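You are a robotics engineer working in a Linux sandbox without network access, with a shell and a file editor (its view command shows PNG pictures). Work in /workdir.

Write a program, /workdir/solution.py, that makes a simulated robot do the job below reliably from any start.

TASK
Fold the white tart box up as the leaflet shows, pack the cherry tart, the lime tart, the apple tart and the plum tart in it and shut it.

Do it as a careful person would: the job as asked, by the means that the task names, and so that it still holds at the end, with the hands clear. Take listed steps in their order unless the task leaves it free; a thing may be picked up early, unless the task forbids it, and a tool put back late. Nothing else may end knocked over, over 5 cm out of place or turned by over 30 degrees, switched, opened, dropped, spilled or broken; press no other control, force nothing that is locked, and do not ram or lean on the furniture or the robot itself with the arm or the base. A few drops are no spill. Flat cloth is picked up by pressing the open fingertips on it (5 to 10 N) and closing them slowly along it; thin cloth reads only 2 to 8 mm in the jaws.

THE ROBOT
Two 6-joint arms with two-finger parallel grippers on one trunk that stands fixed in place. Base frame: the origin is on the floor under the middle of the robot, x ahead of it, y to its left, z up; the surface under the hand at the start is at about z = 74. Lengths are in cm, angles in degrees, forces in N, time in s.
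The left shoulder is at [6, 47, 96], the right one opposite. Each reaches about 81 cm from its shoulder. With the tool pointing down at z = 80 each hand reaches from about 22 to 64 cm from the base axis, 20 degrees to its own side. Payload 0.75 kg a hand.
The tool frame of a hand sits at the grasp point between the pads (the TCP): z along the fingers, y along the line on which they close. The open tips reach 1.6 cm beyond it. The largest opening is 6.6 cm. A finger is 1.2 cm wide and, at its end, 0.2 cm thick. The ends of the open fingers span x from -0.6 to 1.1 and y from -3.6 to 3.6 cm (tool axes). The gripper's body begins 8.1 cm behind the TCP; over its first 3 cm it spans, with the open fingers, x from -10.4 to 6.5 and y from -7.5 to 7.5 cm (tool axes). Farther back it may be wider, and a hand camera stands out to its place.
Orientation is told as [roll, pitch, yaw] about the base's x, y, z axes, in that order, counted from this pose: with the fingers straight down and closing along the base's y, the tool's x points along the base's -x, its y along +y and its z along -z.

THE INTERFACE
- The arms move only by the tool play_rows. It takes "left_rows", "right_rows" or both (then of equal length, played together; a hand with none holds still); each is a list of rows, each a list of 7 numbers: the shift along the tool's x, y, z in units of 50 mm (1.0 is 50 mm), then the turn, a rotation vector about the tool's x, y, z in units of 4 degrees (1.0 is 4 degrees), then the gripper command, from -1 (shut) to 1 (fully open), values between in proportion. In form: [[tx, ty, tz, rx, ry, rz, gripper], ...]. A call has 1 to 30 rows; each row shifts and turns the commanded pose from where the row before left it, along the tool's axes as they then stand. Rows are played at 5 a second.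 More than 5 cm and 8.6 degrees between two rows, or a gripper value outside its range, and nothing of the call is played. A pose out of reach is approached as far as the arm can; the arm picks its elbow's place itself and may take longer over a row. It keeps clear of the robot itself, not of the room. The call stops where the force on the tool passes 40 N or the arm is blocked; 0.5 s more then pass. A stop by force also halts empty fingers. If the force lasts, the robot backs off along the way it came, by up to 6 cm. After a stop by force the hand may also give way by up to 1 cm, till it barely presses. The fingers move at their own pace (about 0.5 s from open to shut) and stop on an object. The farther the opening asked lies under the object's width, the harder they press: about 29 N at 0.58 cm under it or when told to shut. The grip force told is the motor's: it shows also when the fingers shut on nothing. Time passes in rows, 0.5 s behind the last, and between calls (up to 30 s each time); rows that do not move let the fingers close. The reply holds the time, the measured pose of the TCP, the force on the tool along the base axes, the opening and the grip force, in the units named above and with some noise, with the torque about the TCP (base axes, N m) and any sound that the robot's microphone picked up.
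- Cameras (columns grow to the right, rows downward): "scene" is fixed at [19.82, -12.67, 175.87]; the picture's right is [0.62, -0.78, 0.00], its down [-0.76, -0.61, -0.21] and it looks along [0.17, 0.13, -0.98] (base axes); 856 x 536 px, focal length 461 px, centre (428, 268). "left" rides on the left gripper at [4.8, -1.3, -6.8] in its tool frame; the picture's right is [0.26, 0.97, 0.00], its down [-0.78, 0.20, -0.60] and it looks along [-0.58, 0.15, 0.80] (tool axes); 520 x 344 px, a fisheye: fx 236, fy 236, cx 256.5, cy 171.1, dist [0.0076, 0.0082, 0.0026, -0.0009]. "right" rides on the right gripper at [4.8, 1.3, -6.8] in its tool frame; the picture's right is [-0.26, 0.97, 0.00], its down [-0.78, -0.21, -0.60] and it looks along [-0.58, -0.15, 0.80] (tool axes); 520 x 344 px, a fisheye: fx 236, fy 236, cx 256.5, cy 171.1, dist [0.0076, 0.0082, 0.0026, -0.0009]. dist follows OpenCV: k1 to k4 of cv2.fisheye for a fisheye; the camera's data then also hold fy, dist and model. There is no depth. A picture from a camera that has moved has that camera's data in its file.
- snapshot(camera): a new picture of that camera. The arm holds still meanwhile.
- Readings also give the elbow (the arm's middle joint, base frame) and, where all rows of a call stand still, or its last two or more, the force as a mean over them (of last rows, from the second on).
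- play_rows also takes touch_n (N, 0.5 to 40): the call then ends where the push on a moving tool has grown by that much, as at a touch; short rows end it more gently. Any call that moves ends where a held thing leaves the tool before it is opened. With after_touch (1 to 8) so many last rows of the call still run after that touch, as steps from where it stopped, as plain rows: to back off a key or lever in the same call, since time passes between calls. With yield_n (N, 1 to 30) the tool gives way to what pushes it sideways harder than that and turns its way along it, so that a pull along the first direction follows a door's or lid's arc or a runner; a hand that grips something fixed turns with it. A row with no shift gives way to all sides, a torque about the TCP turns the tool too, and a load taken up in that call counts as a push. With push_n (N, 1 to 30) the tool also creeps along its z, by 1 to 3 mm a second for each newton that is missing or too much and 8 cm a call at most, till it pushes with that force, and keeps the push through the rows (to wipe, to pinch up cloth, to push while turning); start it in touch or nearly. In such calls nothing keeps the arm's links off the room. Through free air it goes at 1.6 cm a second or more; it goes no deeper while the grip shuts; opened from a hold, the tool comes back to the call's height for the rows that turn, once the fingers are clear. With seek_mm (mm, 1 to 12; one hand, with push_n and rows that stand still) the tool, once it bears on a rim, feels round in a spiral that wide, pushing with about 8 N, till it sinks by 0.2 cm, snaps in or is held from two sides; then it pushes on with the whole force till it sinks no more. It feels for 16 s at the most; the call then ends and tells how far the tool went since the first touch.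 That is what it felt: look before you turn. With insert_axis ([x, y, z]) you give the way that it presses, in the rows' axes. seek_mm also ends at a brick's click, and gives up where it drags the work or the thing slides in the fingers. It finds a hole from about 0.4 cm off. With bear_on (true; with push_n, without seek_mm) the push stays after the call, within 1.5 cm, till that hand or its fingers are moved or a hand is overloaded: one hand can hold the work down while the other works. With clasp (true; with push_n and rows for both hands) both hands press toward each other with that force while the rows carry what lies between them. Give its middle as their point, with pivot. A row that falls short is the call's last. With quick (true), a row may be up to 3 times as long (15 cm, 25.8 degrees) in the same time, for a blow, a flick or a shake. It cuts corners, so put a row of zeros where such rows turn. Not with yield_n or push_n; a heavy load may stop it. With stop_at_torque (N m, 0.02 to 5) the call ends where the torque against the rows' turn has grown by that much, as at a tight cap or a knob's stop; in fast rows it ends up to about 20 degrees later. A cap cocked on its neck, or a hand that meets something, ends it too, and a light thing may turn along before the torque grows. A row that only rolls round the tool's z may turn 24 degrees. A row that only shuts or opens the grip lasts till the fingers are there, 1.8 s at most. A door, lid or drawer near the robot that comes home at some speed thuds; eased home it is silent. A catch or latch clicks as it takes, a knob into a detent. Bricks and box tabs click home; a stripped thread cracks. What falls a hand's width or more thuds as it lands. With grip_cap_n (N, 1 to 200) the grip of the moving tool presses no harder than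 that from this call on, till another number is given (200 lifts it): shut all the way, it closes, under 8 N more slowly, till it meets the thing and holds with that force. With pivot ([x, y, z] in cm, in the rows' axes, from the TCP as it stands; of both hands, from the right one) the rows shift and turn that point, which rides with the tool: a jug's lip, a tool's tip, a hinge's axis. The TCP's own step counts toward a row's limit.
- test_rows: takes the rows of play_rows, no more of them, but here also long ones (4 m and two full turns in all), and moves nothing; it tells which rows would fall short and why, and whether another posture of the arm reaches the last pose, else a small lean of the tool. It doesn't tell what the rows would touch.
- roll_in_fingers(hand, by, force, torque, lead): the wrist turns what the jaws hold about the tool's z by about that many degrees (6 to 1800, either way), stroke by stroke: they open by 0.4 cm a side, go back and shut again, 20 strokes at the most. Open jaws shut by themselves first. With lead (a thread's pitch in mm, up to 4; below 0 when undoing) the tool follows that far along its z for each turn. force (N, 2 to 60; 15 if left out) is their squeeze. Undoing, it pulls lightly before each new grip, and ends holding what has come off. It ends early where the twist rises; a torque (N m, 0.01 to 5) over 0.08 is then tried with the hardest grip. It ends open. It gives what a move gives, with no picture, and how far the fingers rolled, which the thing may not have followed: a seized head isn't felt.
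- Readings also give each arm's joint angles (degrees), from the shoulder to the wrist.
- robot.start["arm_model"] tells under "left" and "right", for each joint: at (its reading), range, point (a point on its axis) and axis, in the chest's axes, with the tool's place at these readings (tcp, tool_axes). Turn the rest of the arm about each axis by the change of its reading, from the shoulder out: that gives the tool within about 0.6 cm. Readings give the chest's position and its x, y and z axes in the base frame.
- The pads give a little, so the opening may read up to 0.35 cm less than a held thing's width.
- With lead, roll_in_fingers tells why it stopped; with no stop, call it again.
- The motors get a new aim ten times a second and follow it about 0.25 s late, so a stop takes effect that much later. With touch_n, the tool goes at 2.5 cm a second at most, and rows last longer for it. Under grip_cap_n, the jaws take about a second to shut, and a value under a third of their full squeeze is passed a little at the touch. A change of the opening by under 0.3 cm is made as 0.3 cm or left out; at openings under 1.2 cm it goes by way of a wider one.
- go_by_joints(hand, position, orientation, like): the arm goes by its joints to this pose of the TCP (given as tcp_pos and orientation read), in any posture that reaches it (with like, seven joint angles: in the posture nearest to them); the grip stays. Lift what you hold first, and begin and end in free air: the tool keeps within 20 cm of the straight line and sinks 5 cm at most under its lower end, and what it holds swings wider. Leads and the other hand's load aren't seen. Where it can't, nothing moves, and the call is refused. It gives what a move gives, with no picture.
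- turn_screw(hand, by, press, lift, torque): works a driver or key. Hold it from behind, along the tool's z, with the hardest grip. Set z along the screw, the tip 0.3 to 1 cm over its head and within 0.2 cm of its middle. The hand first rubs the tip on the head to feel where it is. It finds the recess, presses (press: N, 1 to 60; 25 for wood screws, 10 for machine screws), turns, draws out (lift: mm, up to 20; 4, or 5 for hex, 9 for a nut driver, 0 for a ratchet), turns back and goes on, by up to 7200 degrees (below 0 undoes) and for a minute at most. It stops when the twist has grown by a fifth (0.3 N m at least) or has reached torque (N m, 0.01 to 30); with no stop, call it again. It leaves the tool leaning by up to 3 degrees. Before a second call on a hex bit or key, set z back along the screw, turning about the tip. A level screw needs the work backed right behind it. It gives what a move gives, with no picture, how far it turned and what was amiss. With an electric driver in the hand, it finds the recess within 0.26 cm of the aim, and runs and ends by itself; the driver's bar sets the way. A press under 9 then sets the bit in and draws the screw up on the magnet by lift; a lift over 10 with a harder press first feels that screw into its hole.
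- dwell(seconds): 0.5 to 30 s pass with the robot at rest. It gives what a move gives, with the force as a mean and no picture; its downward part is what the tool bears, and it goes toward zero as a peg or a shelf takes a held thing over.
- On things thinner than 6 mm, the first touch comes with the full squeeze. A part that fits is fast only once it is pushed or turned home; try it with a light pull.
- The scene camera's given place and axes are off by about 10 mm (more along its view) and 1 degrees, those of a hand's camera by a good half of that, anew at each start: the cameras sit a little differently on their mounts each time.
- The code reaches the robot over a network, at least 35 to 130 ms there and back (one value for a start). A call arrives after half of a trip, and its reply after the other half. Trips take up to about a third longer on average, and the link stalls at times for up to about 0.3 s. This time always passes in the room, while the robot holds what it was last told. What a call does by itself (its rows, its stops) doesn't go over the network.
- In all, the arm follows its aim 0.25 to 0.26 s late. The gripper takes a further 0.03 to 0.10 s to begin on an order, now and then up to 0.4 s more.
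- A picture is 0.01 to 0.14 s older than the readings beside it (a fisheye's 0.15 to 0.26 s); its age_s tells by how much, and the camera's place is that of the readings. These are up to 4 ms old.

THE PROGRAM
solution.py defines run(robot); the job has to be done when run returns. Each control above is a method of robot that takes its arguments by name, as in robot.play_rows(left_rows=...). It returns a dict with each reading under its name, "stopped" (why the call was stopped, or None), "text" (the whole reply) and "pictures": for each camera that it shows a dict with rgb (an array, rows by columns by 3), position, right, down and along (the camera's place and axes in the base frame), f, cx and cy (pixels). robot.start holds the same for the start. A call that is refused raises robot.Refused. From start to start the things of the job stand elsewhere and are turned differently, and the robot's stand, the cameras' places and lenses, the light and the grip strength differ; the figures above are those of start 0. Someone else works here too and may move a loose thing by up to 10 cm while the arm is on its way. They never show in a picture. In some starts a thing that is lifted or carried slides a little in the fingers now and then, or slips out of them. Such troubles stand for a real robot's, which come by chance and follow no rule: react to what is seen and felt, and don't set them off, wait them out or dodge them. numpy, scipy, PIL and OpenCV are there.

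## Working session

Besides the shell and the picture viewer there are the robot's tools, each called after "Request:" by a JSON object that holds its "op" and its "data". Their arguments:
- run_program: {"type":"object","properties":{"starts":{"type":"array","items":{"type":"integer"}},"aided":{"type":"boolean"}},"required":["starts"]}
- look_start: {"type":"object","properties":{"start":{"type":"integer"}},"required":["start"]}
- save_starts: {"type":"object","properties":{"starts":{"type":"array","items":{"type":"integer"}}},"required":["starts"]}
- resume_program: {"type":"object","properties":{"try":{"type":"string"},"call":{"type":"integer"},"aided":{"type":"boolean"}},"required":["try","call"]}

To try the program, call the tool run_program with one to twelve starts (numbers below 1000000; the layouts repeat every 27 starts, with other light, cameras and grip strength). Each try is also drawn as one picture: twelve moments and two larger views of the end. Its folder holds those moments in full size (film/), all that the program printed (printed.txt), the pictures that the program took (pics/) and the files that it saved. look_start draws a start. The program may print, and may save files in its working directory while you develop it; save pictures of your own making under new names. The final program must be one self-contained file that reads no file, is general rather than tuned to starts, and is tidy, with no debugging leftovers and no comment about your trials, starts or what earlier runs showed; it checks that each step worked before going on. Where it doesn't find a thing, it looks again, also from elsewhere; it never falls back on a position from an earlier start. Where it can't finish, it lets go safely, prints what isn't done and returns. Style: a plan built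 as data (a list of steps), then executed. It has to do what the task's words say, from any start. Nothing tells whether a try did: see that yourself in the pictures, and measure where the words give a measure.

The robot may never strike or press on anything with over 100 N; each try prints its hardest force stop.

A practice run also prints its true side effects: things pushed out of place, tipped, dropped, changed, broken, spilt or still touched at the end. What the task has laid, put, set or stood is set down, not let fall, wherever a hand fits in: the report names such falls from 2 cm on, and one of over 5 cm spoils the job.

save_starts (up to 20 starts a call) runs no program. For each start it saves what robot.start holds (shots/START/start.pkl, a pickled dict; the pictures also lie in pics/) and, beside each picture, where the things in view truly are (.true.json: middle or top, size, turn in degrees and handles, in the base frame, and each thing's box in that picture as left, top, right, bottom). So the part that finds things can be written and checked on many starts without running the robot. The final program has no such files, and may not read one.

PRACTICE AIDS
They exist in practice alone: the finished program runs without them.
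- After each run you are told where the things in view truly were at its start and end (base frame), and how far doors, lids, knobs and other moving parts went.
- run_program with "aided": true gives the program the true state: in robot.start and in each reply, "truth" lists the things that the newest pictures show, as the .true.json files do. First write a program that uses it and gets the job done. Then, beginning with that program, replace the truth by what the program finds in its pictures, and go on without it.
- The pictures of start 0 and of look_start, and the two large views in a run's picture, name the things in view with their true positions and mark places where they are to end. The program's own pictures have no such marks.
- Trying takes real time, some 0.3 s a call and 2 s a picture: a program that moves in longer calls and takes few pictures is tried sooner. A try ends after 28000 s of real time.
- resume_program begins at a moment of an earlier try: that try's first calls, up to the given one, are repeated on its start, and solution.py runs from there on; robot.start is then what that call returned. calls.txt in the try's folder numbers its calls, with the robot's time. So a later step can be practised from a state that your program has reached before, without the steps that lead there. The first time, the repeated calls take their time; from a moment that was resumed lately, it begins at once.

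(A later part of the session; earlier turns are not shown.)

```bash
cd /workdir/src && cat h_lid.py z_dev.py x3.py fake.py st.py lg.py util.py t28.py
```

```text
from g_pack import *  # dev


# ---------------------------------------------------------------- the lid

TUCK = 112
LID_REACH = 20.35    # from the back wall's crease to the flap's, with both flat
SHUT = {'back': 89, 'lid': 92, 'flap': 87}


def lid_folds(job):
    """Folds of the back wall and the lid to try."""
    flap = min(job.box.fold['flap'], 60)
    return [{'back': back, 'lid': lid, 'flap': flap} for back in range(0, 91, 10) for lid in range(0, back + 1, 12)] + [SHUT]


def lid_angle(box):
    """How far the lid's end has come round the back wall's crease."""
    R, t = box.frames['lid']
    _, v, z = box.local(R @ [0, -28.5, 0] + t)
    return np.degrees(np.arctan2(z, -8.15 - v))


def pinning(job, v, z, down=0.0):
    """The front hand, with the back of a finger on the rim."""
    return Stance(job.box, 0, -90, 55).at(1.5, v, z, 0.1, push=-down * Z, rows=2)


def pin_rim(job, other):
    """Pin the box by its rim, and bring the back hand to the pose `other`."""
    front = job.hand(1)
    job.travel(**{front: pinning(job, 6.8, 8), OTHER[front]: other})
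    job.arms.go({front: [pinning(job, 6.8, 5.4), pinning(job, 6.8, 5.2, 14)]}, step=2, rest=1)


def raise_lid(job):
    """Swing the lid up by a wing, so that it stays high enough for a finger to get under it."""
    front, back = job.hand(1), job.hand(-1)
    start = lid_angle(job.box)

    def on_wing(angle, width, out=0.0):
        radius, depth = 14.6, 1.7 + out
        return Stance(job.box, 90, 90, 44 - angle).at(-7.65, -8.15 - radius * cos(angle) + depth * sin(angle),
                                                      0.15 + radius * sin(angle) + depth * cos(angle), width)

    pin_rim(job, on_wing(start, 3, 5))
    job.arms.go({back: [on_wing(start, 3)]}, step=2, rest=1)
    job.arms.go({back: [on_wing(start, 0)] * 5 + [on_wing(angle, 0) for angle in np.linspace(start, 70, 15)]}, grip_cap_n=14)
    job.view(front)  # log
    job.arms.go({back: [on_wing(angle, 0) for angle in range(63, 27, -7)] + [on_wing(28, 2.5)] * 3 + [on_wing(28, 2.5, 4)]})
    job.view(front)  # log
    job.arms.go({front: [pinning(job, 6.8, 5.6), pinning(job, 8, 9)]}, step=2)
    job.box = job.box.but({'back': 25})


def pusher(job, v, z, lean, width, push=(0, 0, 0)):
    """The back hand, with its upper fingertip at (v, z)."""
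    return Stance(job.box, 0, 90, lean).at(-1.5, v, z, width, (0, 1, 0), push)


def closing(job, angle):
    """The back hand with one finger behind the back wall and the other on the lid, which is folded by this angle."""
    return pusher(job, -8.3 + 6.1 * sin(angle), 5.35 + 6.1 * cos(angle), min(93 - angle, 60), 6.4,
                  (0, 1.5 * cos(angle), -1.5 * sin(angle)))


def swing_lid(job):
    """Push the back wall upright and the lid most of the way over, while the front hand pins the box."""
    back, start = job.hand(-1), lid_angle(job.box)

    def lifting(radius, angle, along, lean, width):
        return pusher(job, -8.15 - radius * cos(angle), 0.15 + radius * sin(angle), lean, width,
                      (0, along * sin(angle), along * cos(angle)))

    def under_edge(angle, lean, off=0.0):
        slope = lean - 18
        return pusher(job, -8.15 - LID_REACH * cos(angle) + 3.5 * sin(slope) - off,
                      LID_REACH * sin(angle) - 3.5 * cos(slope) + 0.6 * off, lean, 0.1)

    if start < 42:
        way = [under_edge(start, 30, 3), under_edge(start, 32, 0.2), under_edge((start + 46) / 2, 42), under_edge(46, 47)]
        way += [lifting(17, 52, 1.5, 48, 3)]
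    else:
        way = [lifting(17, min(start - 15, 55), 0, 48, 3)]
    way += [lifting(15, 65, 2, 52, 6.4), lifting(13, 78, 2, 56, 6.4)] + [closing(job, angle) for angle in (0, 15, 30)]
    pin_rim(job, Pose(way[0].p, way[0].R, (0, 0, 2), way[0].width))
    job.arms.go({back: way}, step=1.5, grip_cap_n=200)
    job.view(OTHER[back])  # log
    job.arms.go({back: [closing(job, angle) for angle in (38, 46, 54, 61)]}, step=1)
    job.view(OTHER[back])  # log


def tuck_flap(job):
    """Pinch the flap in toward the lid, lead it down behind the front wall, and press the lid home."""
    front, back, flap = job.hand(1), job.hand(-1), job.box.fold['flap']

    def tucking(angle, fold, press=1.0, inward=0.0, above=0.0):
        def on_lid(s, out):
            return np.array([-8.15 + s * sin(angle) - out * cos(angle), 5.25 + s * cos(angle) + out * sin(angle) + above])
        upper = on_lid(np.interp(fold, (70, 110), (14.3, 13.5)), CARD / 2)
        lower = on_lid(15.25 + 2.3 * cos(fold) + CARD / 2 * sin(fold), CARD / 2 * cos(fold) - 2.3 * sin(fold))
        across = lower - upper
        lean = np.degrees(np.arctan2(-across[1], across[0]))
        return Stance(job.box, 0, -90, lean).at(1.5, *lower, np.linalg.norm(across), (0, 1, 0), (0, -inward, -press))

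    def pressing(z, down=0.0):
        return Stance(job.box, 0, -90, 28).at(1.5, 6.0, z, 0.1, push=-down * Z, rows=3)

    job.arms.go({front: [pinning(job, 6.8, 5.9), pinning(job, 12, 7.5), pinning(job, 13, 13), tucking(66, flap, 0, above=4.5)]},
                step=2, rest=2)
    job.view(front)  # log
    job.arms.go({front: [tucking(64, flap, 0, above=1), tucking(66, flap)]}, step=1)
    job.view(back)  # log
    job.arms.go({front: [tucking(66, fold, 1, 1.5) for fold in np.linspace(flap, TUCK, 5)[1:]]}, step=0.5)
    job.arms.settle(front, tucking(69, TUCK, 1, 1.5), within=0.25, step=0.5)
    job.view(back)  # log
    job.arms.go({front: [tucking(73, TUCK, 1, 1.5), tucking(79, TUCK - 4, 1, 1.5)],
                 back: [closing(job, 66), closing(job, 72)]}, step=0.5)
    job.view(back)  # log
    job.arms.go({back: [closing(job, 79)]}, step=0.5)
    tucked = tucking(79, TUCK - 4)
    job.arms.go({front: [Pose(tucked.p, tucked.R, (0, 0, 2)), Pose(tucked.p, tucked.R, (0, 0, 6))]}, step=1)
    job.view(front)  # log
    job.arms.go({back: [closing(job, 85), closing(job, 90), closing(job, 90)]}, step=0.3)
    job.view(front)  # log
    job.arms[front].trim = np.zeros(3)
    job.arms.go({front: [pressing(9.5), pressing(6.5), pressing(5.2, 4)]}, step=1)
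    job.view(back)  # log
    job.arms.go({front: [pressing(5.6), pressing(12)], back: [pusher(job, -2.5, 6.5, 3, 6.4), pusher(job, -4, 12, 10, 6.4)]},
                step=2, rest=2)
    job.view(back)  # log


def shut_lid(job):
    """Bring the lid over and tuck its flap in, until it stays shut."""
    for _ in range(5):
        job.travel(**{job.hand(1): Stance(job.box, -90, -90, 25).at(-2, 17, 13, WIDE),
                      job.hand(-1): Stance(job.box, 50, 50, 10).at(-11, -24, 19, WIDE)})
        job.look([job.view(side) for side in SIGN], [lid_folds(job)])
        if job.box.fold['back'] + job.box.fold['lid'] > 174:
            return
        if lid_angle(job.box) < 16:
            drag_box(job, job.bench())
            raise_lid(job)
        else:
            swing_lid(job)
            tuck_flap(job)
    raise Failed('the lid would not stay shut')


# ================================================================ dev harness
import os, pickle, builtins, time, json
np.set_printoptions(precision=2, suppress=True, linewidth=220)
DRY = os.getcwd().startswith('/workdir/src')
def log(*a):
    if DRY: builtins.print(*a)
    else:
        with open('log.txt', 'a') as f: builtins.print(*a, file=f)
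def start_no():
    try: return int(os.getcwd().split('start')[-1])
    except Exception: return int(os.environ.get('START', 0))
NAMES = {'front':'front wall','rim':'wall top','inner':'inner wall','back':'back wall','lid':'lid','flap':'lid flap',
 'side+':'left side','side-':'right side','wing+':'left lid wing','wing-':'right lid wing',
 'front ear+':'left front ear','front ear-':'right front ear','back ear+':'left back ear','back ear-':'right back ear'}
class Spy:
    """logs every call"""
    def __init__(s, robot, n=0):
        s.r = robot; s.start = robot.start; s.n = n; s.Refused = getattr(robot, 'Refused', Exception); s.last = s.moved = robot.start; s.truth = {}; s.frame = None
        s.note(robot.start)
    def note(s, r):
        s.seen = {t['name']: t for t in r.get('truth') or []}; s.truth.update(s.seen)
    def play_rows(s, **k):
        r = s.r.play_rows(**k); s.n += 1; s.last = s.moved = r
        extra = [l for l in r['text'].split('\n') if not l.startswith(('clock', 'left_', 'right_', 'chest', 'left joints', 'right joints', 'stops so'))]
        if extra: log('   !!', extra)
        return r
    def snapshot(s, camera):
        r = s.r.snapshot(camera=camera); s.n += 1; s.note(r)
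        if s.seen:
            b = s.seen.get('white tart box')
            log(f'   [{s.n}] {camera} TRUTH', b and (b['centre'], b['yaw'] % 360 - 180, b['tilt']),
                {k: s.seen['white tart box ' + v]['now'] for k, v in NAMES.items() if abs(s.seen.get('white tart box ' + v, {'now': 0})['now']) > .9})
        if not DRY:
            with open('snaps.pkl', 'ab') as f: pickle.dump((s.n, camera, {k: v for k, v in (s.moved | r).items() if k not in ('text', 'arm_model')}), f)
        return r
    def __getattr__(s, name):
        def call(**k):
            r = getattr(s.r, name)(**k); s.n += 1; s.last = r; return r
        return call
def cheat(job):
    T = job.robot.truth
    job.box = job.box.but({k: T['white tart box ' + v]['now'] for k, v in NAMES.items() if 'white tart box ' + v in T})
_go = Arms.go
def spy_go(self, poses, step=3.5, turn=7.0, rest=0, **options):
    spy = self.robot
    ways = {h: self[h].route(poses[h], step, turn) if h in poses else [(*self[h].want, self[h].width, 0, 0)] for h in SHOULDER}
    n = max(map(len, ways.values()))
    g = min((hand_gap(*(w[min(i, len(w) - 1)][:3] for w in ways.values())), i) for i in range(n))
    if g[0] < 2.3: log('   !!GAP', spy.n + 1, np.round(g, 1))
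    for h in poses:
        e = min((ease(h, *w[:2]), i) for i, w in enumerate(ways[h]))
        if e[0] < 0: log('   !!EASE', spy.n + 1, h, np.round(e, 1), joints_for(h, *ways[h][e[1]][:2]))
        f = min((lambda P, r: (P[6:, 2] - r[6:]).min() - 74)(*hand_spheres(*w[:3])) for w in ways[h])
        if f < .5: log('   !!FLOOR', spy.n + 1, h, round(f, 1))
    ok = None
    try: _go(self, poses, step, turn, rest, **options)
    except Stopped as e: ok = e
    box = spy.frame() if spy.frame else Box(0, 0, 0); B, c = box.R, box.point(0, 0)
    for h in poses:
        a = self[h]; tip = poses[h][-1].tip; p, R = a.true_pose(); w = poses[h][-1]
        f = lambda p, R: B.T @ (p + R @ tip - c)
        log(f"[{spy.n}] t={spy.last['clock']:.0f} {h[0]} want {f(w.p, w.R)} off {f(p, R) - f(w.p, w.R)} r {(B.T @ np.degrees(logm(R @ w.R.T))).round(1)} F {(B.T @ a.force).round(0)} T {(B.T @ a.torque)} w {a.opening} gf {spy.last[h + '_finger_force']}")
    if ok: raise ok
Arms.go = spy_go
class Pick(pickle.Pickler):
    def persistent_id(self, obj): return obj.__name__ if isinstance(obj, type) and obj.__module__ == __name__ else None
class Unpick(pickle.Unpickler):
    def persistent_load(self, name): return globals()[name]
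def dev_run(robot, plan, resume=None, stop=None):
    """resume=(folder, step): go on from the state saved before that step"""
    first = 0
    if resume:
        first = resume[1]; n, job = Unpick(open(f'/workdir/runs/{resume[0]}/state{first}.pkl', 'rb')).load()
        spy = Spy(robot, n); job.robot = job.arms.robot = spy; job.arms.__dict__.setdefault('clicks', 0)
        for a in job.arms.arm.values(): a.__dict__.setdefault('trim', np.zeros(3)); a.__dict__.setdefault('told', a.want); a.__dict__.setdefault('adrift', False)
        for k, v in dict(tarts={}, packed=[], elbow_room=None, edge=24).items(): job.__dict__.setdefault(k, v)
    else:
        spy = Spy(robot); job = Job(spy)
    spy.frame = lambda: job.box or Box(0, 0, 0)
    def save(k):
        job.robot = job.arms.robot = None
        with open('/tmp/state.pkl' if DRY else f'state{k}.pkl', 'wb') as f: Pick(f).dump((spy.n, job))
        job.robot = job.arms.robot = spy
    for k, (step, *args) in list(enumerate(plan))[first:stop]:
        save(k); log(f'STEP {k} after call {spy.n} t={spy.last["clock"]:.0f}', step.__name__, args)
        try: attempt(job, step, *args)
        except Failed as e: log('FAILED', e); builtins.print('FAILED', e); return
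    save(k + 1); log(f'STEP {k + 1} after call {spy.n} t={spy.last["clock"]:.0f}')
def park(job, end): job.park(job.hand(end))
def peek(job): cheat(job); job.survey(); job.view('scene')
def wait(job): job.robot.dwell(seconds=10); job.view('scene')
PLAN = [(find_box,), (scout,), (make_room,), (crease_panel, 'side-', 80, 147, 1, 6, 3.5), (crease_panel, 'inner', 22, 90, 1, 0, 3), (crease_panel, 'side+', 80, 147, 1, 6.3, 3.5),
        (fold_ears, 1), (fold_ears, -1), (roll_front,), (review,), *((pack, name) for name in TARTS), (review,),
        (crease_panel, 'flap', 45, 100, -1, 0, 2), (crease_panel, 'wing+', 86, 160, -1, -21, 2), (crease_panel, 'wing-', 86, 160, -1, -21, 2), (review,), (shut_lid,), (wait,)]
RESUME = None
def run(robot): dev_run(robot, PLAN, resume=RESUME)
import sys, os, pickle, json, numpy as np
N=int(sys.argv[1]) if len(sys.argv)>1 else 0; os.environ['START']=str(N)
sys.path.insert(0,'/workdir')
import runpy, types
S=types.SimpleNamespace(**runpy.run_path('/workdir/solution.py'))
from scipy.spatial.transform import Rotation as Rot
from util import *
class Fake:
    Refused=RuntimeError
    def __init__(s):
        s.start=shot(N%27); s.start['truth']=list(shot_truth(N%27).values()); s.cur=dict(s.start); s.cur['text']='clock'; s.rows=0
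    def play_rows(s,**k):
        for h in('left','right'):
            p,R=np.array(s.cur[h+'_tcp_pos']),Rot.from_euler('xyz',s.cur[h+'_orientation'],degrees=True).as_matrix()@S.TOOL_DOWN
            for r in k.get(h+'_rows',[]):
                assert np.linalg.norm(r[:3])<=1.0 and np.linalg.norm(r[3:6])*4<=8.6
                p=p+R@np.array(r[:3])*5; R=R@Rot.from_rotvec(np.radians(np.array(r[3:6])*4)).as_matrix(); s.cur[h+'_width']=round((r[6]+1)*3.3,2)
            s.cap=k.get('grip_cap_n',getattr(s,'cap',200))
            if s.cap==S.GENTLE: s.cur[h+'_width']=max(s.cur[h+'_width'],5.2)
            s.cur[h+'_tcp_pos'],s.cur[h+'_orientation']=p,Rot.from_matrix(R@S.TOOL_DOWN).as_euler('xyz',degrees=True)
        s.cur['clock']+=.6+.2*max(len(k.get(h+'_rows',[])) for h in('left','right'))
        return dict(s.cur)
    def go_by_joints(s,hand,position,orientation,like):
        s.cur[hand+'_tcp_pos'],s.cur[hand+'_orientation']=position,orientation; s.cur['clock']+=2; return dict(s.cur)
    def dwell(s,seconds): return dict(s.cur)
    def snapshot(s,camera): return dict(s.cur)
FOLD={}
def look(job,cameras,scans=()):
    for folds in scans:
        if 'rim' in folds[0]: job.box=job.box.but(next(FOLD.setdefault('roll',iter([folds[0],dict(front=52,rim=31,inner=71)]+[folds[-1]]*9)))); continue
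        if 'lid' in folds[0]: job.box=job.box.but(next(FOLD.setdefault('lid',iter([folds[0],dict(back=25),dict(back=55,lid=25)]+[folds[-1]]*9)))); continue
        for n in folds[0]:
            if 'ear' in n and len(scans)==3 and 'side' in str(scans[0][0]): continue
            job.box=job.box.but({n:next(FOLD.setdefault(n,iter([0]+([28] if n=='inner' else [28,52] if n=='flap' else [28,53] if 'ear' not in n else [])+[90 if n not in('inner','flap') else 52]*50)))})
    return 1
if not os.environ.get('REAL_LOOK'): S.Job.look=look
_travel=S.Job.travel
G=S.scout.__globals__; G['locate_tart']=lambda view,name,near: np.array(near)
_scout=G['scout']; _like=S.Ground.likeness
S.Ground.likeness=lambda g,looks,name: np.float32(g.off(np.array(shot_truth(N%27)[name+' tart']['centre']))<.5)
S.Job.view=lambda job,c: S.View(shot(N%27)['pictures'][c],S.Stand())
_fit=G['fit']
def fit(box,*a,**k): return S.Box(*true_flat(shot_truth(N%27))),1
S.Job.edge=property(lambda j: min(true_flat(shot_truth(N%27))[0]-17,32), lambda j,v: None); G['fit']=fit; G['search']=lambda box,*a: box
F=Fake(); S.run(F); print('!! sim time',F.cur['clock'])
# st.py RUNPREFIX : one line per step
import sys,re,glob
for d in sorted(glob.glob(f'/workdir/runs/{sys.argv[1]}*')):
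    print('==',d.split('/')[-1]); T={}; name=None; out=''; box=''
    for l in open(d+'/log.txt'):
        if l.startswith('STEP'):
            if out: print(out[:330])
            w=l.split(); name=w[7].strip("[',") if len(w)>7 else None; out=f"{w[1]}@{w[4]} {' '.join(w[6:8]).strip(',')}:".replace("['",'').replace("'",'').replace('crease_panel ','').replace('[]','')
        elif 'TRUTH' in l:
            t=l.split('TRUTH')[1]; i=t.index('{'); T=T|{name:0}|eval(t[i:]) if name and eval(t[i:]) else T; b=eval(t[:i]); box=b or box
        elif 'SEE' in l:
            d=eval(l[l.index('{'):l.index('}')+1]); sh=float(l.split()[-1])
            if name in T or name in d: out+=f" {T.get(name,0):.0f}"+(f"(see {d.get(name,0):.0f})" if abs(d.get(name,0)-T.get(name,0))>4 else '')
            else: out+=' .'
            if sh<.55: out+=f'[share {sh}]'
        elif 'stroke' in l: w=l.split(); out+=f" <{w[2]},{w[3]}>"
        elif 'RETRY' in l or 'FAILED' in l or 'left the tool' in l: out+=' !'+l.strip()[:60] if 'left the tool' not in l else ' ~'
        elif 'heard' in l: out+=' *'+re.search(r'heard[^\'"]*',l)[0][6:46]
        elif 'ASIDE' in l: out+=' '+' '.join(l.split()[1:])
        elif 'SET' in l: out+=' set'
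    print(out[:330])
# lg.py RUN from to [moves] : short log
import sys,re,glob
L=open(sorted(glob.glob(f'/workdir/runs/{sys.argv[1]}*'))[-1]+'/log.txt').read().split('\n'); a,b=int(sys.argv[2]),int(sys.argv[3]); mv=len(sys.argv)>4
step=-1; last=None; T={}
for l in L:
    if l.startswith('STEP'): step=int(l.split()[1])
    if not a<=step<=b: continue
    if l.startswith('[') and not mv: continue
    if 'TRUTH' in l:
        h,t=l.split('TRUTH'); i=t.index('{'); d={k:v for k,v in eval(t[i:]).items() if abs(v)>2 or abs(T.get(k,0))>2}; ch={k:v for k,v in d.items() if abs(v-T.get(k,0))>0.9}; T.update(ch)
        if not ch and t[:i]==last: continue
        last=t[:i]; l=h+t[:i]+str(ch)
    if 'SEE' in l:
        i,j=l.index('{'),l.index('}')+1; d=eval(l[i:j]); l=l[:i]+str({k:d.get(k,0) for k in set(d)|set(T) if abs(d.get(k,0)-T.get(k,0))>3})+l[j:]
    l=re.sub(r' T \[.*?\]','',l); l=re.sub(r' +',' ',l).replace('want ','').replace("'",'').replace('[ ','[').replace(' ]',']').replace('. ',' ').replace('.]',']')
    print(l[:170])
import json, pickle, glob, os, time
import numpy as np
from PIL import Image
np.set_printoptions(precision=2, suppress=True, linewidth=200)
NAMES = {'front':'front wall','rim':'wall top','inner':'inner wall','back':'back wall','lid':'lid','flap':'lid flap',
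 'side+':'left side','side-':'right side','wing+':'left lid wing','wing-':'right lid wing',
 'front ear+':'left front ear','front ear-':'right front ear','back ear+':'left back ear','back ear-':'right back ear'}
def shot_truth(i):
    T={}
    for c in ['scene','left','right']:
        for t in json.load(open(f'/workdir/shots/{i}/pics/000_{c}.true.json'))['things']: T[t['name']]=t
    return T
def shot(i): return pickle.load(open(f'/workdir/shots/{i}/start.pkl','rb'))
def load_pic(path):
    p=json.load(open(path+'.json')); p['rgb']=np.array(Image.open(path+'.png').convert('RGB')); return p
def montage(ims, cols, w, out='/tmp/m.png', labels=None):
    from PIL import ImageDraw
    ims=[Image.fromarray(i) if isinstance(i,np.ndarray) else i for i in ims]
    ims=[i.resize((w,int(i.height*w/i.width)),Image.LANCZOS) for i in ims]
    h=max(i.height for i in ims); M=Image.new('RGB',(cols*w,-(-len(ims)//cols)*h))
    for k,i in enumerate(ims):
        if labels: ImageDraw.Draw(i).text((3,3),str(labels[k]),fill=(0,255,255))
        M.paste(i,((k%cols)*w,(k//cols)*h))
    M.save(out); print(M.size)
def overlay(view, box, scale=2):
    import cv2
    im=cv2.resize(view.rgb,None,fx=scale,fy=scale,interpolation=cv2.INTER_CUBIC).copy()
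    P,px,n,o=view.outline(box)
    if len(P):
        off,cl=view.find_edges(px,n,4)
        for p,c,d in zip(px,cl,off): cv2.circle(im,tuple(int(v) for v in ((p+.5)*scale-.5).round()),1,(0,200,0) if c and abs(d-view.own[6])<1.2 else (255,0,0),-1)
    return im
def snaps(run):
    run=sorted(glob.glob(f'/workdir/runs/{run}*'))[-1]; out=[]
    with open(run+'/snaps.pkl','rb') as f:
        while True:
            try: out.append(pickle.load(f))
            except EOFError: return out
def true_flat(T):
    """x,y,yaw from the parts' centres of a flat blank"""
    c=np.array(T['white tart box']['centre'][:2]); A=[];B=[]
    for n,uv in (('lid flap',(0,-30.7)),('lid',(0,-20.9)),('inner wall',(0,16.45)),('wall top',(0,13.6)),('front wall',(0,10.72)),('back wall',(0,-10.72)),('left side',(10.72,0)),('right side',(-10.72,0)),('',(0,0))):
        t=T.get(('white tart box '+n).strip())
        if t: A.append(uv); B.append(t['centre'][:2])
    A=np.array(A,float);B=np.array(B); a=A-A.mean(0); b=B-B.mean(0)
    th=np.arctan2((a[:,0]*b[:,1]-a[:,1]*b[:,0]).sum(),(a*b).sum()); R=np.array([[np.cos(th),-np.sin(th)],[np.sin(th),np.cos(th)]])
    return (*(B.mean(0)-R@A.mean(0)),np.degrees(th))
class _Un(pickle.Unpickler):
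    def persistent_load(self, name): return self.G[name]
def load_state(run,k,G):
    u=_Un(open(sorted(glob.glob(f'/workdir/runs/{run}*'))[-1]+f'/state{k}.pkl','rb')); u.G=G; return u.load()[1]
def truth_folds(r,old=None):
    T={t['name']:t for t in r.get('truth') or []}
    return (old or {})|{k:T['white tart box '+v]['now'] for k,v in NAMES.items() if 'white tart box '+v in T}
class Replay:
    """a robot that serves recorded snapshots"""
    def __init__(s,job,S): s.job,s.S=job,list(S); job.robot=s
    def snapshot(s,camera):
        n,c,r=s.S.pop(0); assert c==camera,(n,c,camera)
        for a in s.job.arms.arm.values(): a.read(r)
        return r
# t28.py RUN step n1 n2 : scan test for ears with recorded pictures
import sys
from util import *
import c_see
from g_pack import *
np.set_printoptions(precision=2, suppress=True, linewidth=250)
def views(run,k,ns):
    job=load_state(run,k,globals()); S={n:(n,c,r) for n,c,r in snaps(run)}; R=Replay(job,[S[n] for n in ns])
    V=[job.view(S[n][1]) for n in ns]; T={}
    for n in sorted(S):
        if n<=max(ns): T=truth_folds(S[n][2],T)
    b=[t for t in S[ns[0]][2]['truth'] if t['name']=='white tart box'][0]
    return job,V,T,b
if __name__=='__main__':
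  for run,k,ns in (('058_start21',6,(248,249)),('058_start15',6,(232,233)),('058_start21',6,(230,231)),('058_start15',6,(256,257))):
    job,V,T,b=views(run,k,ns)
    box=Box(b['centre'][0],b['centre'][1],job.box.yaw+(b['yaw']-job.box.yaw+90)%180-90,job.box.fold)
    box,sh=fit(box,V,{'place':1,'yaw':2,'side+':2,'side-':2})
    for w in (0,12):
        c_see.CUT_WORTH=w; c_see.SHOW=1
        for e in '+-': r=scan(box,V,sweep('front ear'+e,-48,116,6),job.edge); print(run,w,e,r.fold['front ear'+e])
    montage([np.uint8(np.dstack([v.cut]*3)*255) for v in V],2,700) if ns[0]==248 else 0
```

View /workdir/start0/pics/000_scene.png

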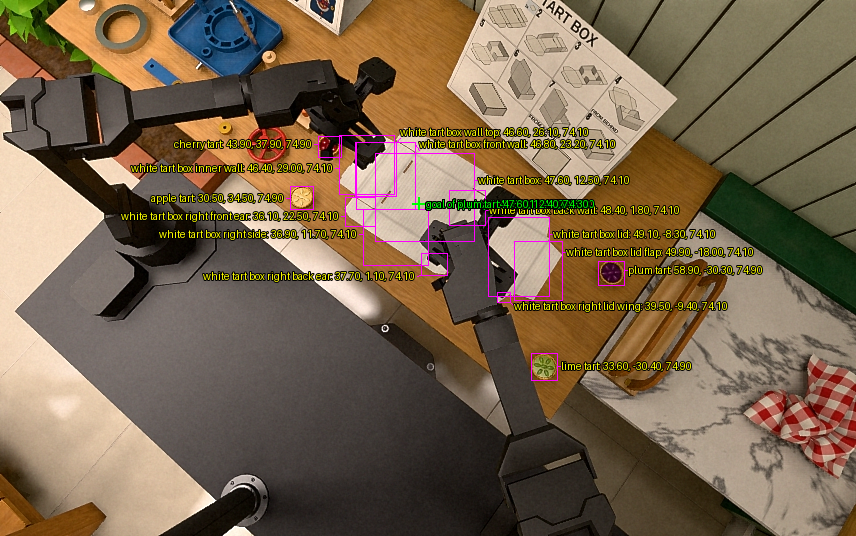

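```bash
cd /workdir/src && python3 lg.py 059 9 14 1 | cut -c1-160 | head -120
```

```text
STEP 9 after call 278 t=440 review []
[279] t=442 l [-2 11 13] off [-0.14 -0.15 0.18] r [-0.1 0.1 0.1] F [0 -1 3] w 6.6 gf 0.0
[279] t=442 r [-2 -11 13] off [0.23 -0.11 0.04] r [-0 -0.2 -0.3] F [1 1 3] w 6.6 gf 0.0
 [280] left ([40.0, 2.1, 74.1], -1.0, 0) {front: 89.5, rim: 81.1, inner: 98.0, side-: 88.9, front ear+: 89.6, front ear-: 89.6, back ear+: 92.6, back ear-: 93.8
 SEE [40.02 2.04 -0.91] {side+: 88.7, inner: 90.0, rim: 90.0} 0.67
STEP 10 after call 281 t=442 pack [cherry]
[282] t=445 r [-12.49 -33.24 21.6] off [0.02 -0.09 0.19] r [0.3 -0.2 0.2] F [3 3 -0] w 6.6 gf 0.0
[283] t=448 l [2.05 26.93 9.2] off [-0.03 -0.02 0.22] r [0.1 0.2 -0.3] F [4 -2 -3] w 6.6 gf 0.0
 TART cherry left lean 0 looks -31 -46 merit 0.85 [42.2 29.12] [42.18 29.09] -> [36.76 5.09]
[285] t=450 l [1.73 27.08 3.5] off [-0.05 0.08 0.2] r [0.1 -0.1 0] F [2 -1 2] w 6.6 gf 0.0
[286] t=451 l [1.73 27.08 3.5] off [-0.25 0.13 -0.15] r [0.4 0.6 0.2] F [-3 3 2] w 6.6 gf 0.1
[287] t=452 l [1.73 27.08 3.5] off [0.11 -0.08 0.12] r [0.2 0.5 0.2] F [-5 4 2] w 6.6 gf 0.1
[289] t=453 l [1.73 27.08 1.3] off [-0.08 0.07 -0] r [0.3 0.5 0.2] F [-1 0 2] w 6.6 gf 0.1
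[290] t=457 l [1.73 27.08 1.3] off [-0.03 0.02 -0.04] r [0.3 0.2 0.4] F [1 0 2] w 4.54 gf 2.9
[291] t=461 l [-3.3 3 8.1] off [-0.08 -0.15 0.02] r [0.2 0.3 -0.1] F [-5 7 0] w 4.54 gf 2.9
[292] t=463 l [-3.3 3 3.7] off [-0 -0.18 0.2] r [0 -0.1 -0.1] F [0 -1 2] w 4.54 gf 2.7
[293] t=464 l [-3.3 3 3.7] off [-0.02 -0.13 0.13] r [0.2 -0.1 -0.1] F [1 -0 2] w 4.54 gf 2.1
[294] t=465 l [-3.3 3 3.7] off [-0.03 -0.09 0.06] r [0.2 -0.1 -0.2] F [0 -1 0] w 4.54 gf 2.3
[295] t=467 l [-3.3 3 1.5] off [-0.05 -0.04 -0.01] r [-0 -0.2 -0.2] F [-0 -1 4] w 4.55 gf 2.8
[296] t=468 l [-3.3 3 1.6] off [-0.15 0.12 -0.13] r [0.4 0.1 -0.2] F [-3 3 0] w 6.14 gf 0.0
[297] t=471 l [-3.3 3 10.3] off [-0.12 0.04 -0.52] r [0.4 0.5 -0.4] F [-0 -0 -3] w 6.6 gf 0.1
 [298] left ([39.8, 2.6, 74.1], -1.0, 0) {side+: 88.9}
 SET cherry [36.76 5.09] [36.51 5.22]
STEP 11 after call 298 t=471 pack [lime]
[299] t=474 l [-13.48 28.75 21.6] off [-0.08 -0.24 0.43] r [0.1 -0.3 -0.1] F [3 -4 1] w 6.6 gf 0.0
[300] t=476 r [4.98 -41.38 9.2] off [0.27 -0.02 0.05] r [-0.2 -0.3 -0.1] F [-5 -2 1] w 6.6 gf 0.0
 TART lime right lean 0 looks 14 44 merit 0.82 [44 -39.5] [43.86 -40.04] -> [36.66 -1.31]
[302] t=478 r [4.52 -42.01 3.5] off [-0.07 -0.05 -0.07] r [-0.2 0.1 0.1] F [-1 1 2] w 6.6 gf 0.0
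[304] t=479 r [4.52 -42.01 1.3] off [-0.09 -0.04 -0.07] r [-0.1 0.1 0.3] F [-1 1 2] w 6.6 gf 0.0
[305] t=483 r [4.52 -42.01 1.3] off [-0.1 -0.2 -0.17] r [-0.2 0.1 0.6] F [-1 0 3] w 4.71 gf 2.3
[306] t=489 r [-3.3 -3.4 8.1] off [-0.05 0 0.15] r [-0.1 -0.3 -0.1] F [-6 -8 0] w 4.7 gf 1.8
[307] t=491 r [-3.3 -3.4 3.7] off [-0.13 0.08 0.11] r [0.1 -0.1 -0.1] F [-0 0 1] w 4.7 gf 2.0
[308] t=492 r [-3.3 -3.4 3.7] off [-0.18 0.02 -0.1] r [-0 -0 0.1] F [-1 -0 2] w 4.7 gf 1.9
[309] t=493 r [-3.3 -3.4 3.7] off [0.22 0.04 0.2] r [0 -0.1 0.1] F [-6 -8 1] w 4.7 gf 2.2
[310] t=494 r [-3.3 -3.4 1.5] off [0.18 -0.12 0.07] r [0.3 -0.3 0.2] F [-0 0 3] w 4.7 gf 1.9
[311] t=496 r [-3.3 -3.4 1.6] off [-0.01 -0.34 -0.23] r [-0.4 0.1 0.2] F [-3 -4 2] w 6.2 gf 0.0
[312] t=498 r [-3.3 -3.4 10.3] off [0.2 -0.14 -0.29] r [-0.2 -0.1 0] F [1 1 -4] w 6.6 gf 0.1
 SET lime [36.66 -1.31] [37.16 -1.56]
STEP 12 after call 313 t=498 pack [apple]
[314] t=501 r [-12.49 -33.24 21.6] off [-0.09 0.1 0.16] r [-0 -0.5 0.2] F [2 3 0] w 6.6 gf 0.0
[315] t=504 l [19.55 22.62 9.24] off [-0.08 -0.04 0.28] r [0.2 -0.2 -0] F [-10 4 0] w 6.6 gf 0.0
 TART apple left lean 5 looks -16 -46 merit 0.85 [60.25 24.25] [60.22 24.1] -> [43.36 4.99]
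[317] t=506 l [19.67 22.43 3.49] off [0.13 -0.05 0.49] r [-0.1 -0.3 0.2] F [-6 3 3] w 6.6 gf 0.1
[318] t=507 l [19.67 22.43 3.49] off [-0.06 0.02 -0.05] r [0 -0.1 0.2] F [2 -0 1] w 6.6 gf 0.0
[320] t=509 l [19.85 22.38 1.3] off [-0.09 0.03 -0.05] r [0.3 0.2 0.1] F [-10 3 2] w 6.6 gf 0.0
[321] t=512 l [19.85 22.38 1.3] off [0.13 -0.08 -0] r [-0.1 -0.4 0.2] F [-1 -0 2] w 4.58 gf 3.0
[322] t=517 l [3.3 3 8.1] off [-0.42 -0.11 -0.09] r [0.1 -0 -0.1] F [-7 7 0] w 4.56 gf 2.6
[323] t=518 l [3.3 3 3.7] off [-0.42 -0.14 -0.17] r [-0.1 -0 -0.1] F [1 -1 2] w 4.56 gf 3.0
[324] t=520 l [3.3 3 3.7] off [0.06 0.21 -0.09] r [0.4 0.2 -0.1] F [-5 5 0] w 4.56 gf 2.9
[325] t=521 l [3.3 3 3.7] off [0.11 0.12 0.04] r [0.2 0.1 -0.1] F [-6 8 0] w 4.56 gf 2.6
[326] t=522 l [3.3 3 1.5] off [0.13 -0.17 0.2] r [-0.1 -0.3 0.1] F [2 -2 3] w 4.56 gf 3.0
[327] t=524 l [3.3 3 1.6] off [-0.09 -0.12 -0.11] r [0.1 -0 0] F [5 -5 -1] w 6.16 gf 0.0
[328] t=526 l [2.93 3.37 10.28] off [0 -0.24 -0.16] r [0.2 0.1 -0] F [4 -5 -2] w 6.56 gf 0.1
 [329] left ([40.0, 2.7, 74.1], -1.0, 0) {}
 SET apple [43.36 4.99] [43.86 4.49]
STEP 13 after call 329 t=526 pack [plum]
[330] t=529 l [-13.48 28.75 21.6] off [-0 -0.12 0.46] r [-0.2 -0 0.1] F [3 -3 -0] w 6.56 gf 0.0
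[331] t=533 r [14.6 -41.39 9.24] off [0.04 -0.1 0.2] r [0 -0.4 0.2] F [-6 -2 2] w 6.6 gf 0.1
 TART plum right lean 5 looks -31 44 merit 0.65 [54.25 -39.75] [53.92 -40.34] -> [43.26 -1.41]
[333] t=535 r [14.41 -42.06 3.49] off [-0.02 0.06 0.11] r [-0 -0.2 0] F [1 -0 2] w 6.6 gf 0.0
[335] t=536 r [14.58 -42.16 1.3] off [0.14 0.08 0.16] r [0 0 0.2] F [-5 -1 1] w 6.6 gf 0.0
[336] t=540 r [14.58 -42.16 1.3] off [0.39 0.06 0.18] r [-0.1 -0.7 0.2] F [3 -0 2] w 4.44 gf 4.1
[337] t=546 r [3.3 -3.4 8.1] off [-0.16 0.07 0.21] r [0 -0.5 0.2] F [-7 -9 0] w 4.43 gf 3.4
[338] t=548 r [3.3 -3.4 3.7] off [-0.32 0.17 0.1] r [0.2 -0.2 0.1] F [-1 -0 1] w 4.43 gf 4.2
[339] t=549 r [3.3 -3.4 3.7] off [0.17 0.01 0.18] r [0.2 -0.4 0.1] F [-7 -8 1] w 4.43 gf 3.7
[340] t=550 r [3.3 -3.4 3.7] off [0.12 -0.05 0.06] r [0.2 -0.3 0.1] F [2 3 0] w 4.43 gf 3.8
[341] t=552 r [3.3 -3.4 1.5] off [0.15 -0.02 0.4] r [0.4 -0.5 0.2] F [-1 -1 6] w 4.43 gf 4.3
[342] t=553 r [3.3 -3.4 1.6] off [-0.13 -0.25 -0.05] r [-0.4 0.2 0.2] F [-5 -7 1] w 6.23 gf 0.0
[343] t=556 r [2.93 -3.77 10.28] off [0.09 -0.27 -0.5] r [-0.4 0.1 0] F [2 2 -4] w 6.6 gf 0.1
 [344] right ([40.1, 2.7, 74.1], -1.0, 0) {back ear+: 73.1}
 SET plum [43.26 -1.41] [43.39 -1.91]
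STEP 14 after call 344 t=556 review []
[345] t=558 r [-2 -10.34 14.74] off [-0.08 0.01 -0.14] r [-0.4 0 -0] F [5 6 -1] w 6.6 gf 0.0
[346] t=560 l [-2 11 13] off [-0.1 -0.14 0.17] r [0.1 0.1 0.2] F [2 -1 2] w 6.56 gf 0.1
 SEE [40.06 2.61 -0.73] {back ear+: 90.6, inner: 90.0, rim: 90.0} 0.69
```

```bash
cd /workdir/src && cat t22.py; ls ../runs | tail -22; python3 st.py 059
```

```text
from g_pack import *
from util import *
import types
fold={'front':90,'rim':90,'inner':90,'side+':90,'side-':90,**{f'{e} ear{s}':92 for e in('front','back') for s in '+-'}}
for bx,by in ((39.5,2.5),(41,2.5),(40.3,1)):
  box=Box(bx,by,0,fold); print(bx,by)
  for side in SIGN:
    for slot in SLOTS:
        job=types.SimpleNamespace(box=box,elbow_room=np.full(TABLETOP.places.shape[:2],30,np.float32),tarts={str(s):box.point(*s)[:2] for s in SLOTS})
        row=[]
        for lean in range(0,41,5):
            m=max((Grasp(side,look,lean).merit(job,str(slot),box.point(*slot)[:2]),look) for look in range(-180,180,15))
            row.append('%5.2f/%4d'%m)
        print(side[0],slot,*row)
for i in range(27):
    T=shot_truth(i); print(i,*[np.round(T[n+' tart']['centre'][:2]).astype(int) if n+' tart' in T else None for n in TARTS], np.round(true_flat(T)))
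046_start16
046_start9
047_start19
048_start19
049_start19
050_start19
051_start19
052_start19
053_start19
054_start19
055_start19
056_start19
057_start0
057_start15
057_start16
057_start21
058_start0
058_start15
058_start16
058_start19
058_start21
059_start16
== 059_start16
8@246 roll_front : 0 ~ * click, click 0
9@278 review : 0
10@281 pack cherry]: set
11@298 pack lime]: set
12@313 pack apple]: set
13@329 pack plum]: set
14@344 review : 0
15@348 flap: 0 <0,44> 27 <0,44> 51
16@372 wing+: 0 <0,44> 12 <0,44> 37 <0,44> 85 <0,44> 94
17@417 wing-: 0 0 <0,44> 27 <0,32> 37 <0,32> 77 <0,32> 90
18@467 review : 0
19@470 shut_lid : 0 0 0 0 0[share 0.2] 0[share 0.08] !RETRY the box is not to be seen as it should be 0[share 0.19] 0[share 0.08] !RETRY the box is not to be seen as it should be 0[share 0.22] 0[share 0.09] !RETRY the box is not to be seen as it should be 0[share 0.19] 0[share 0.09] !RETRY the box is not to be seen as it should 
```

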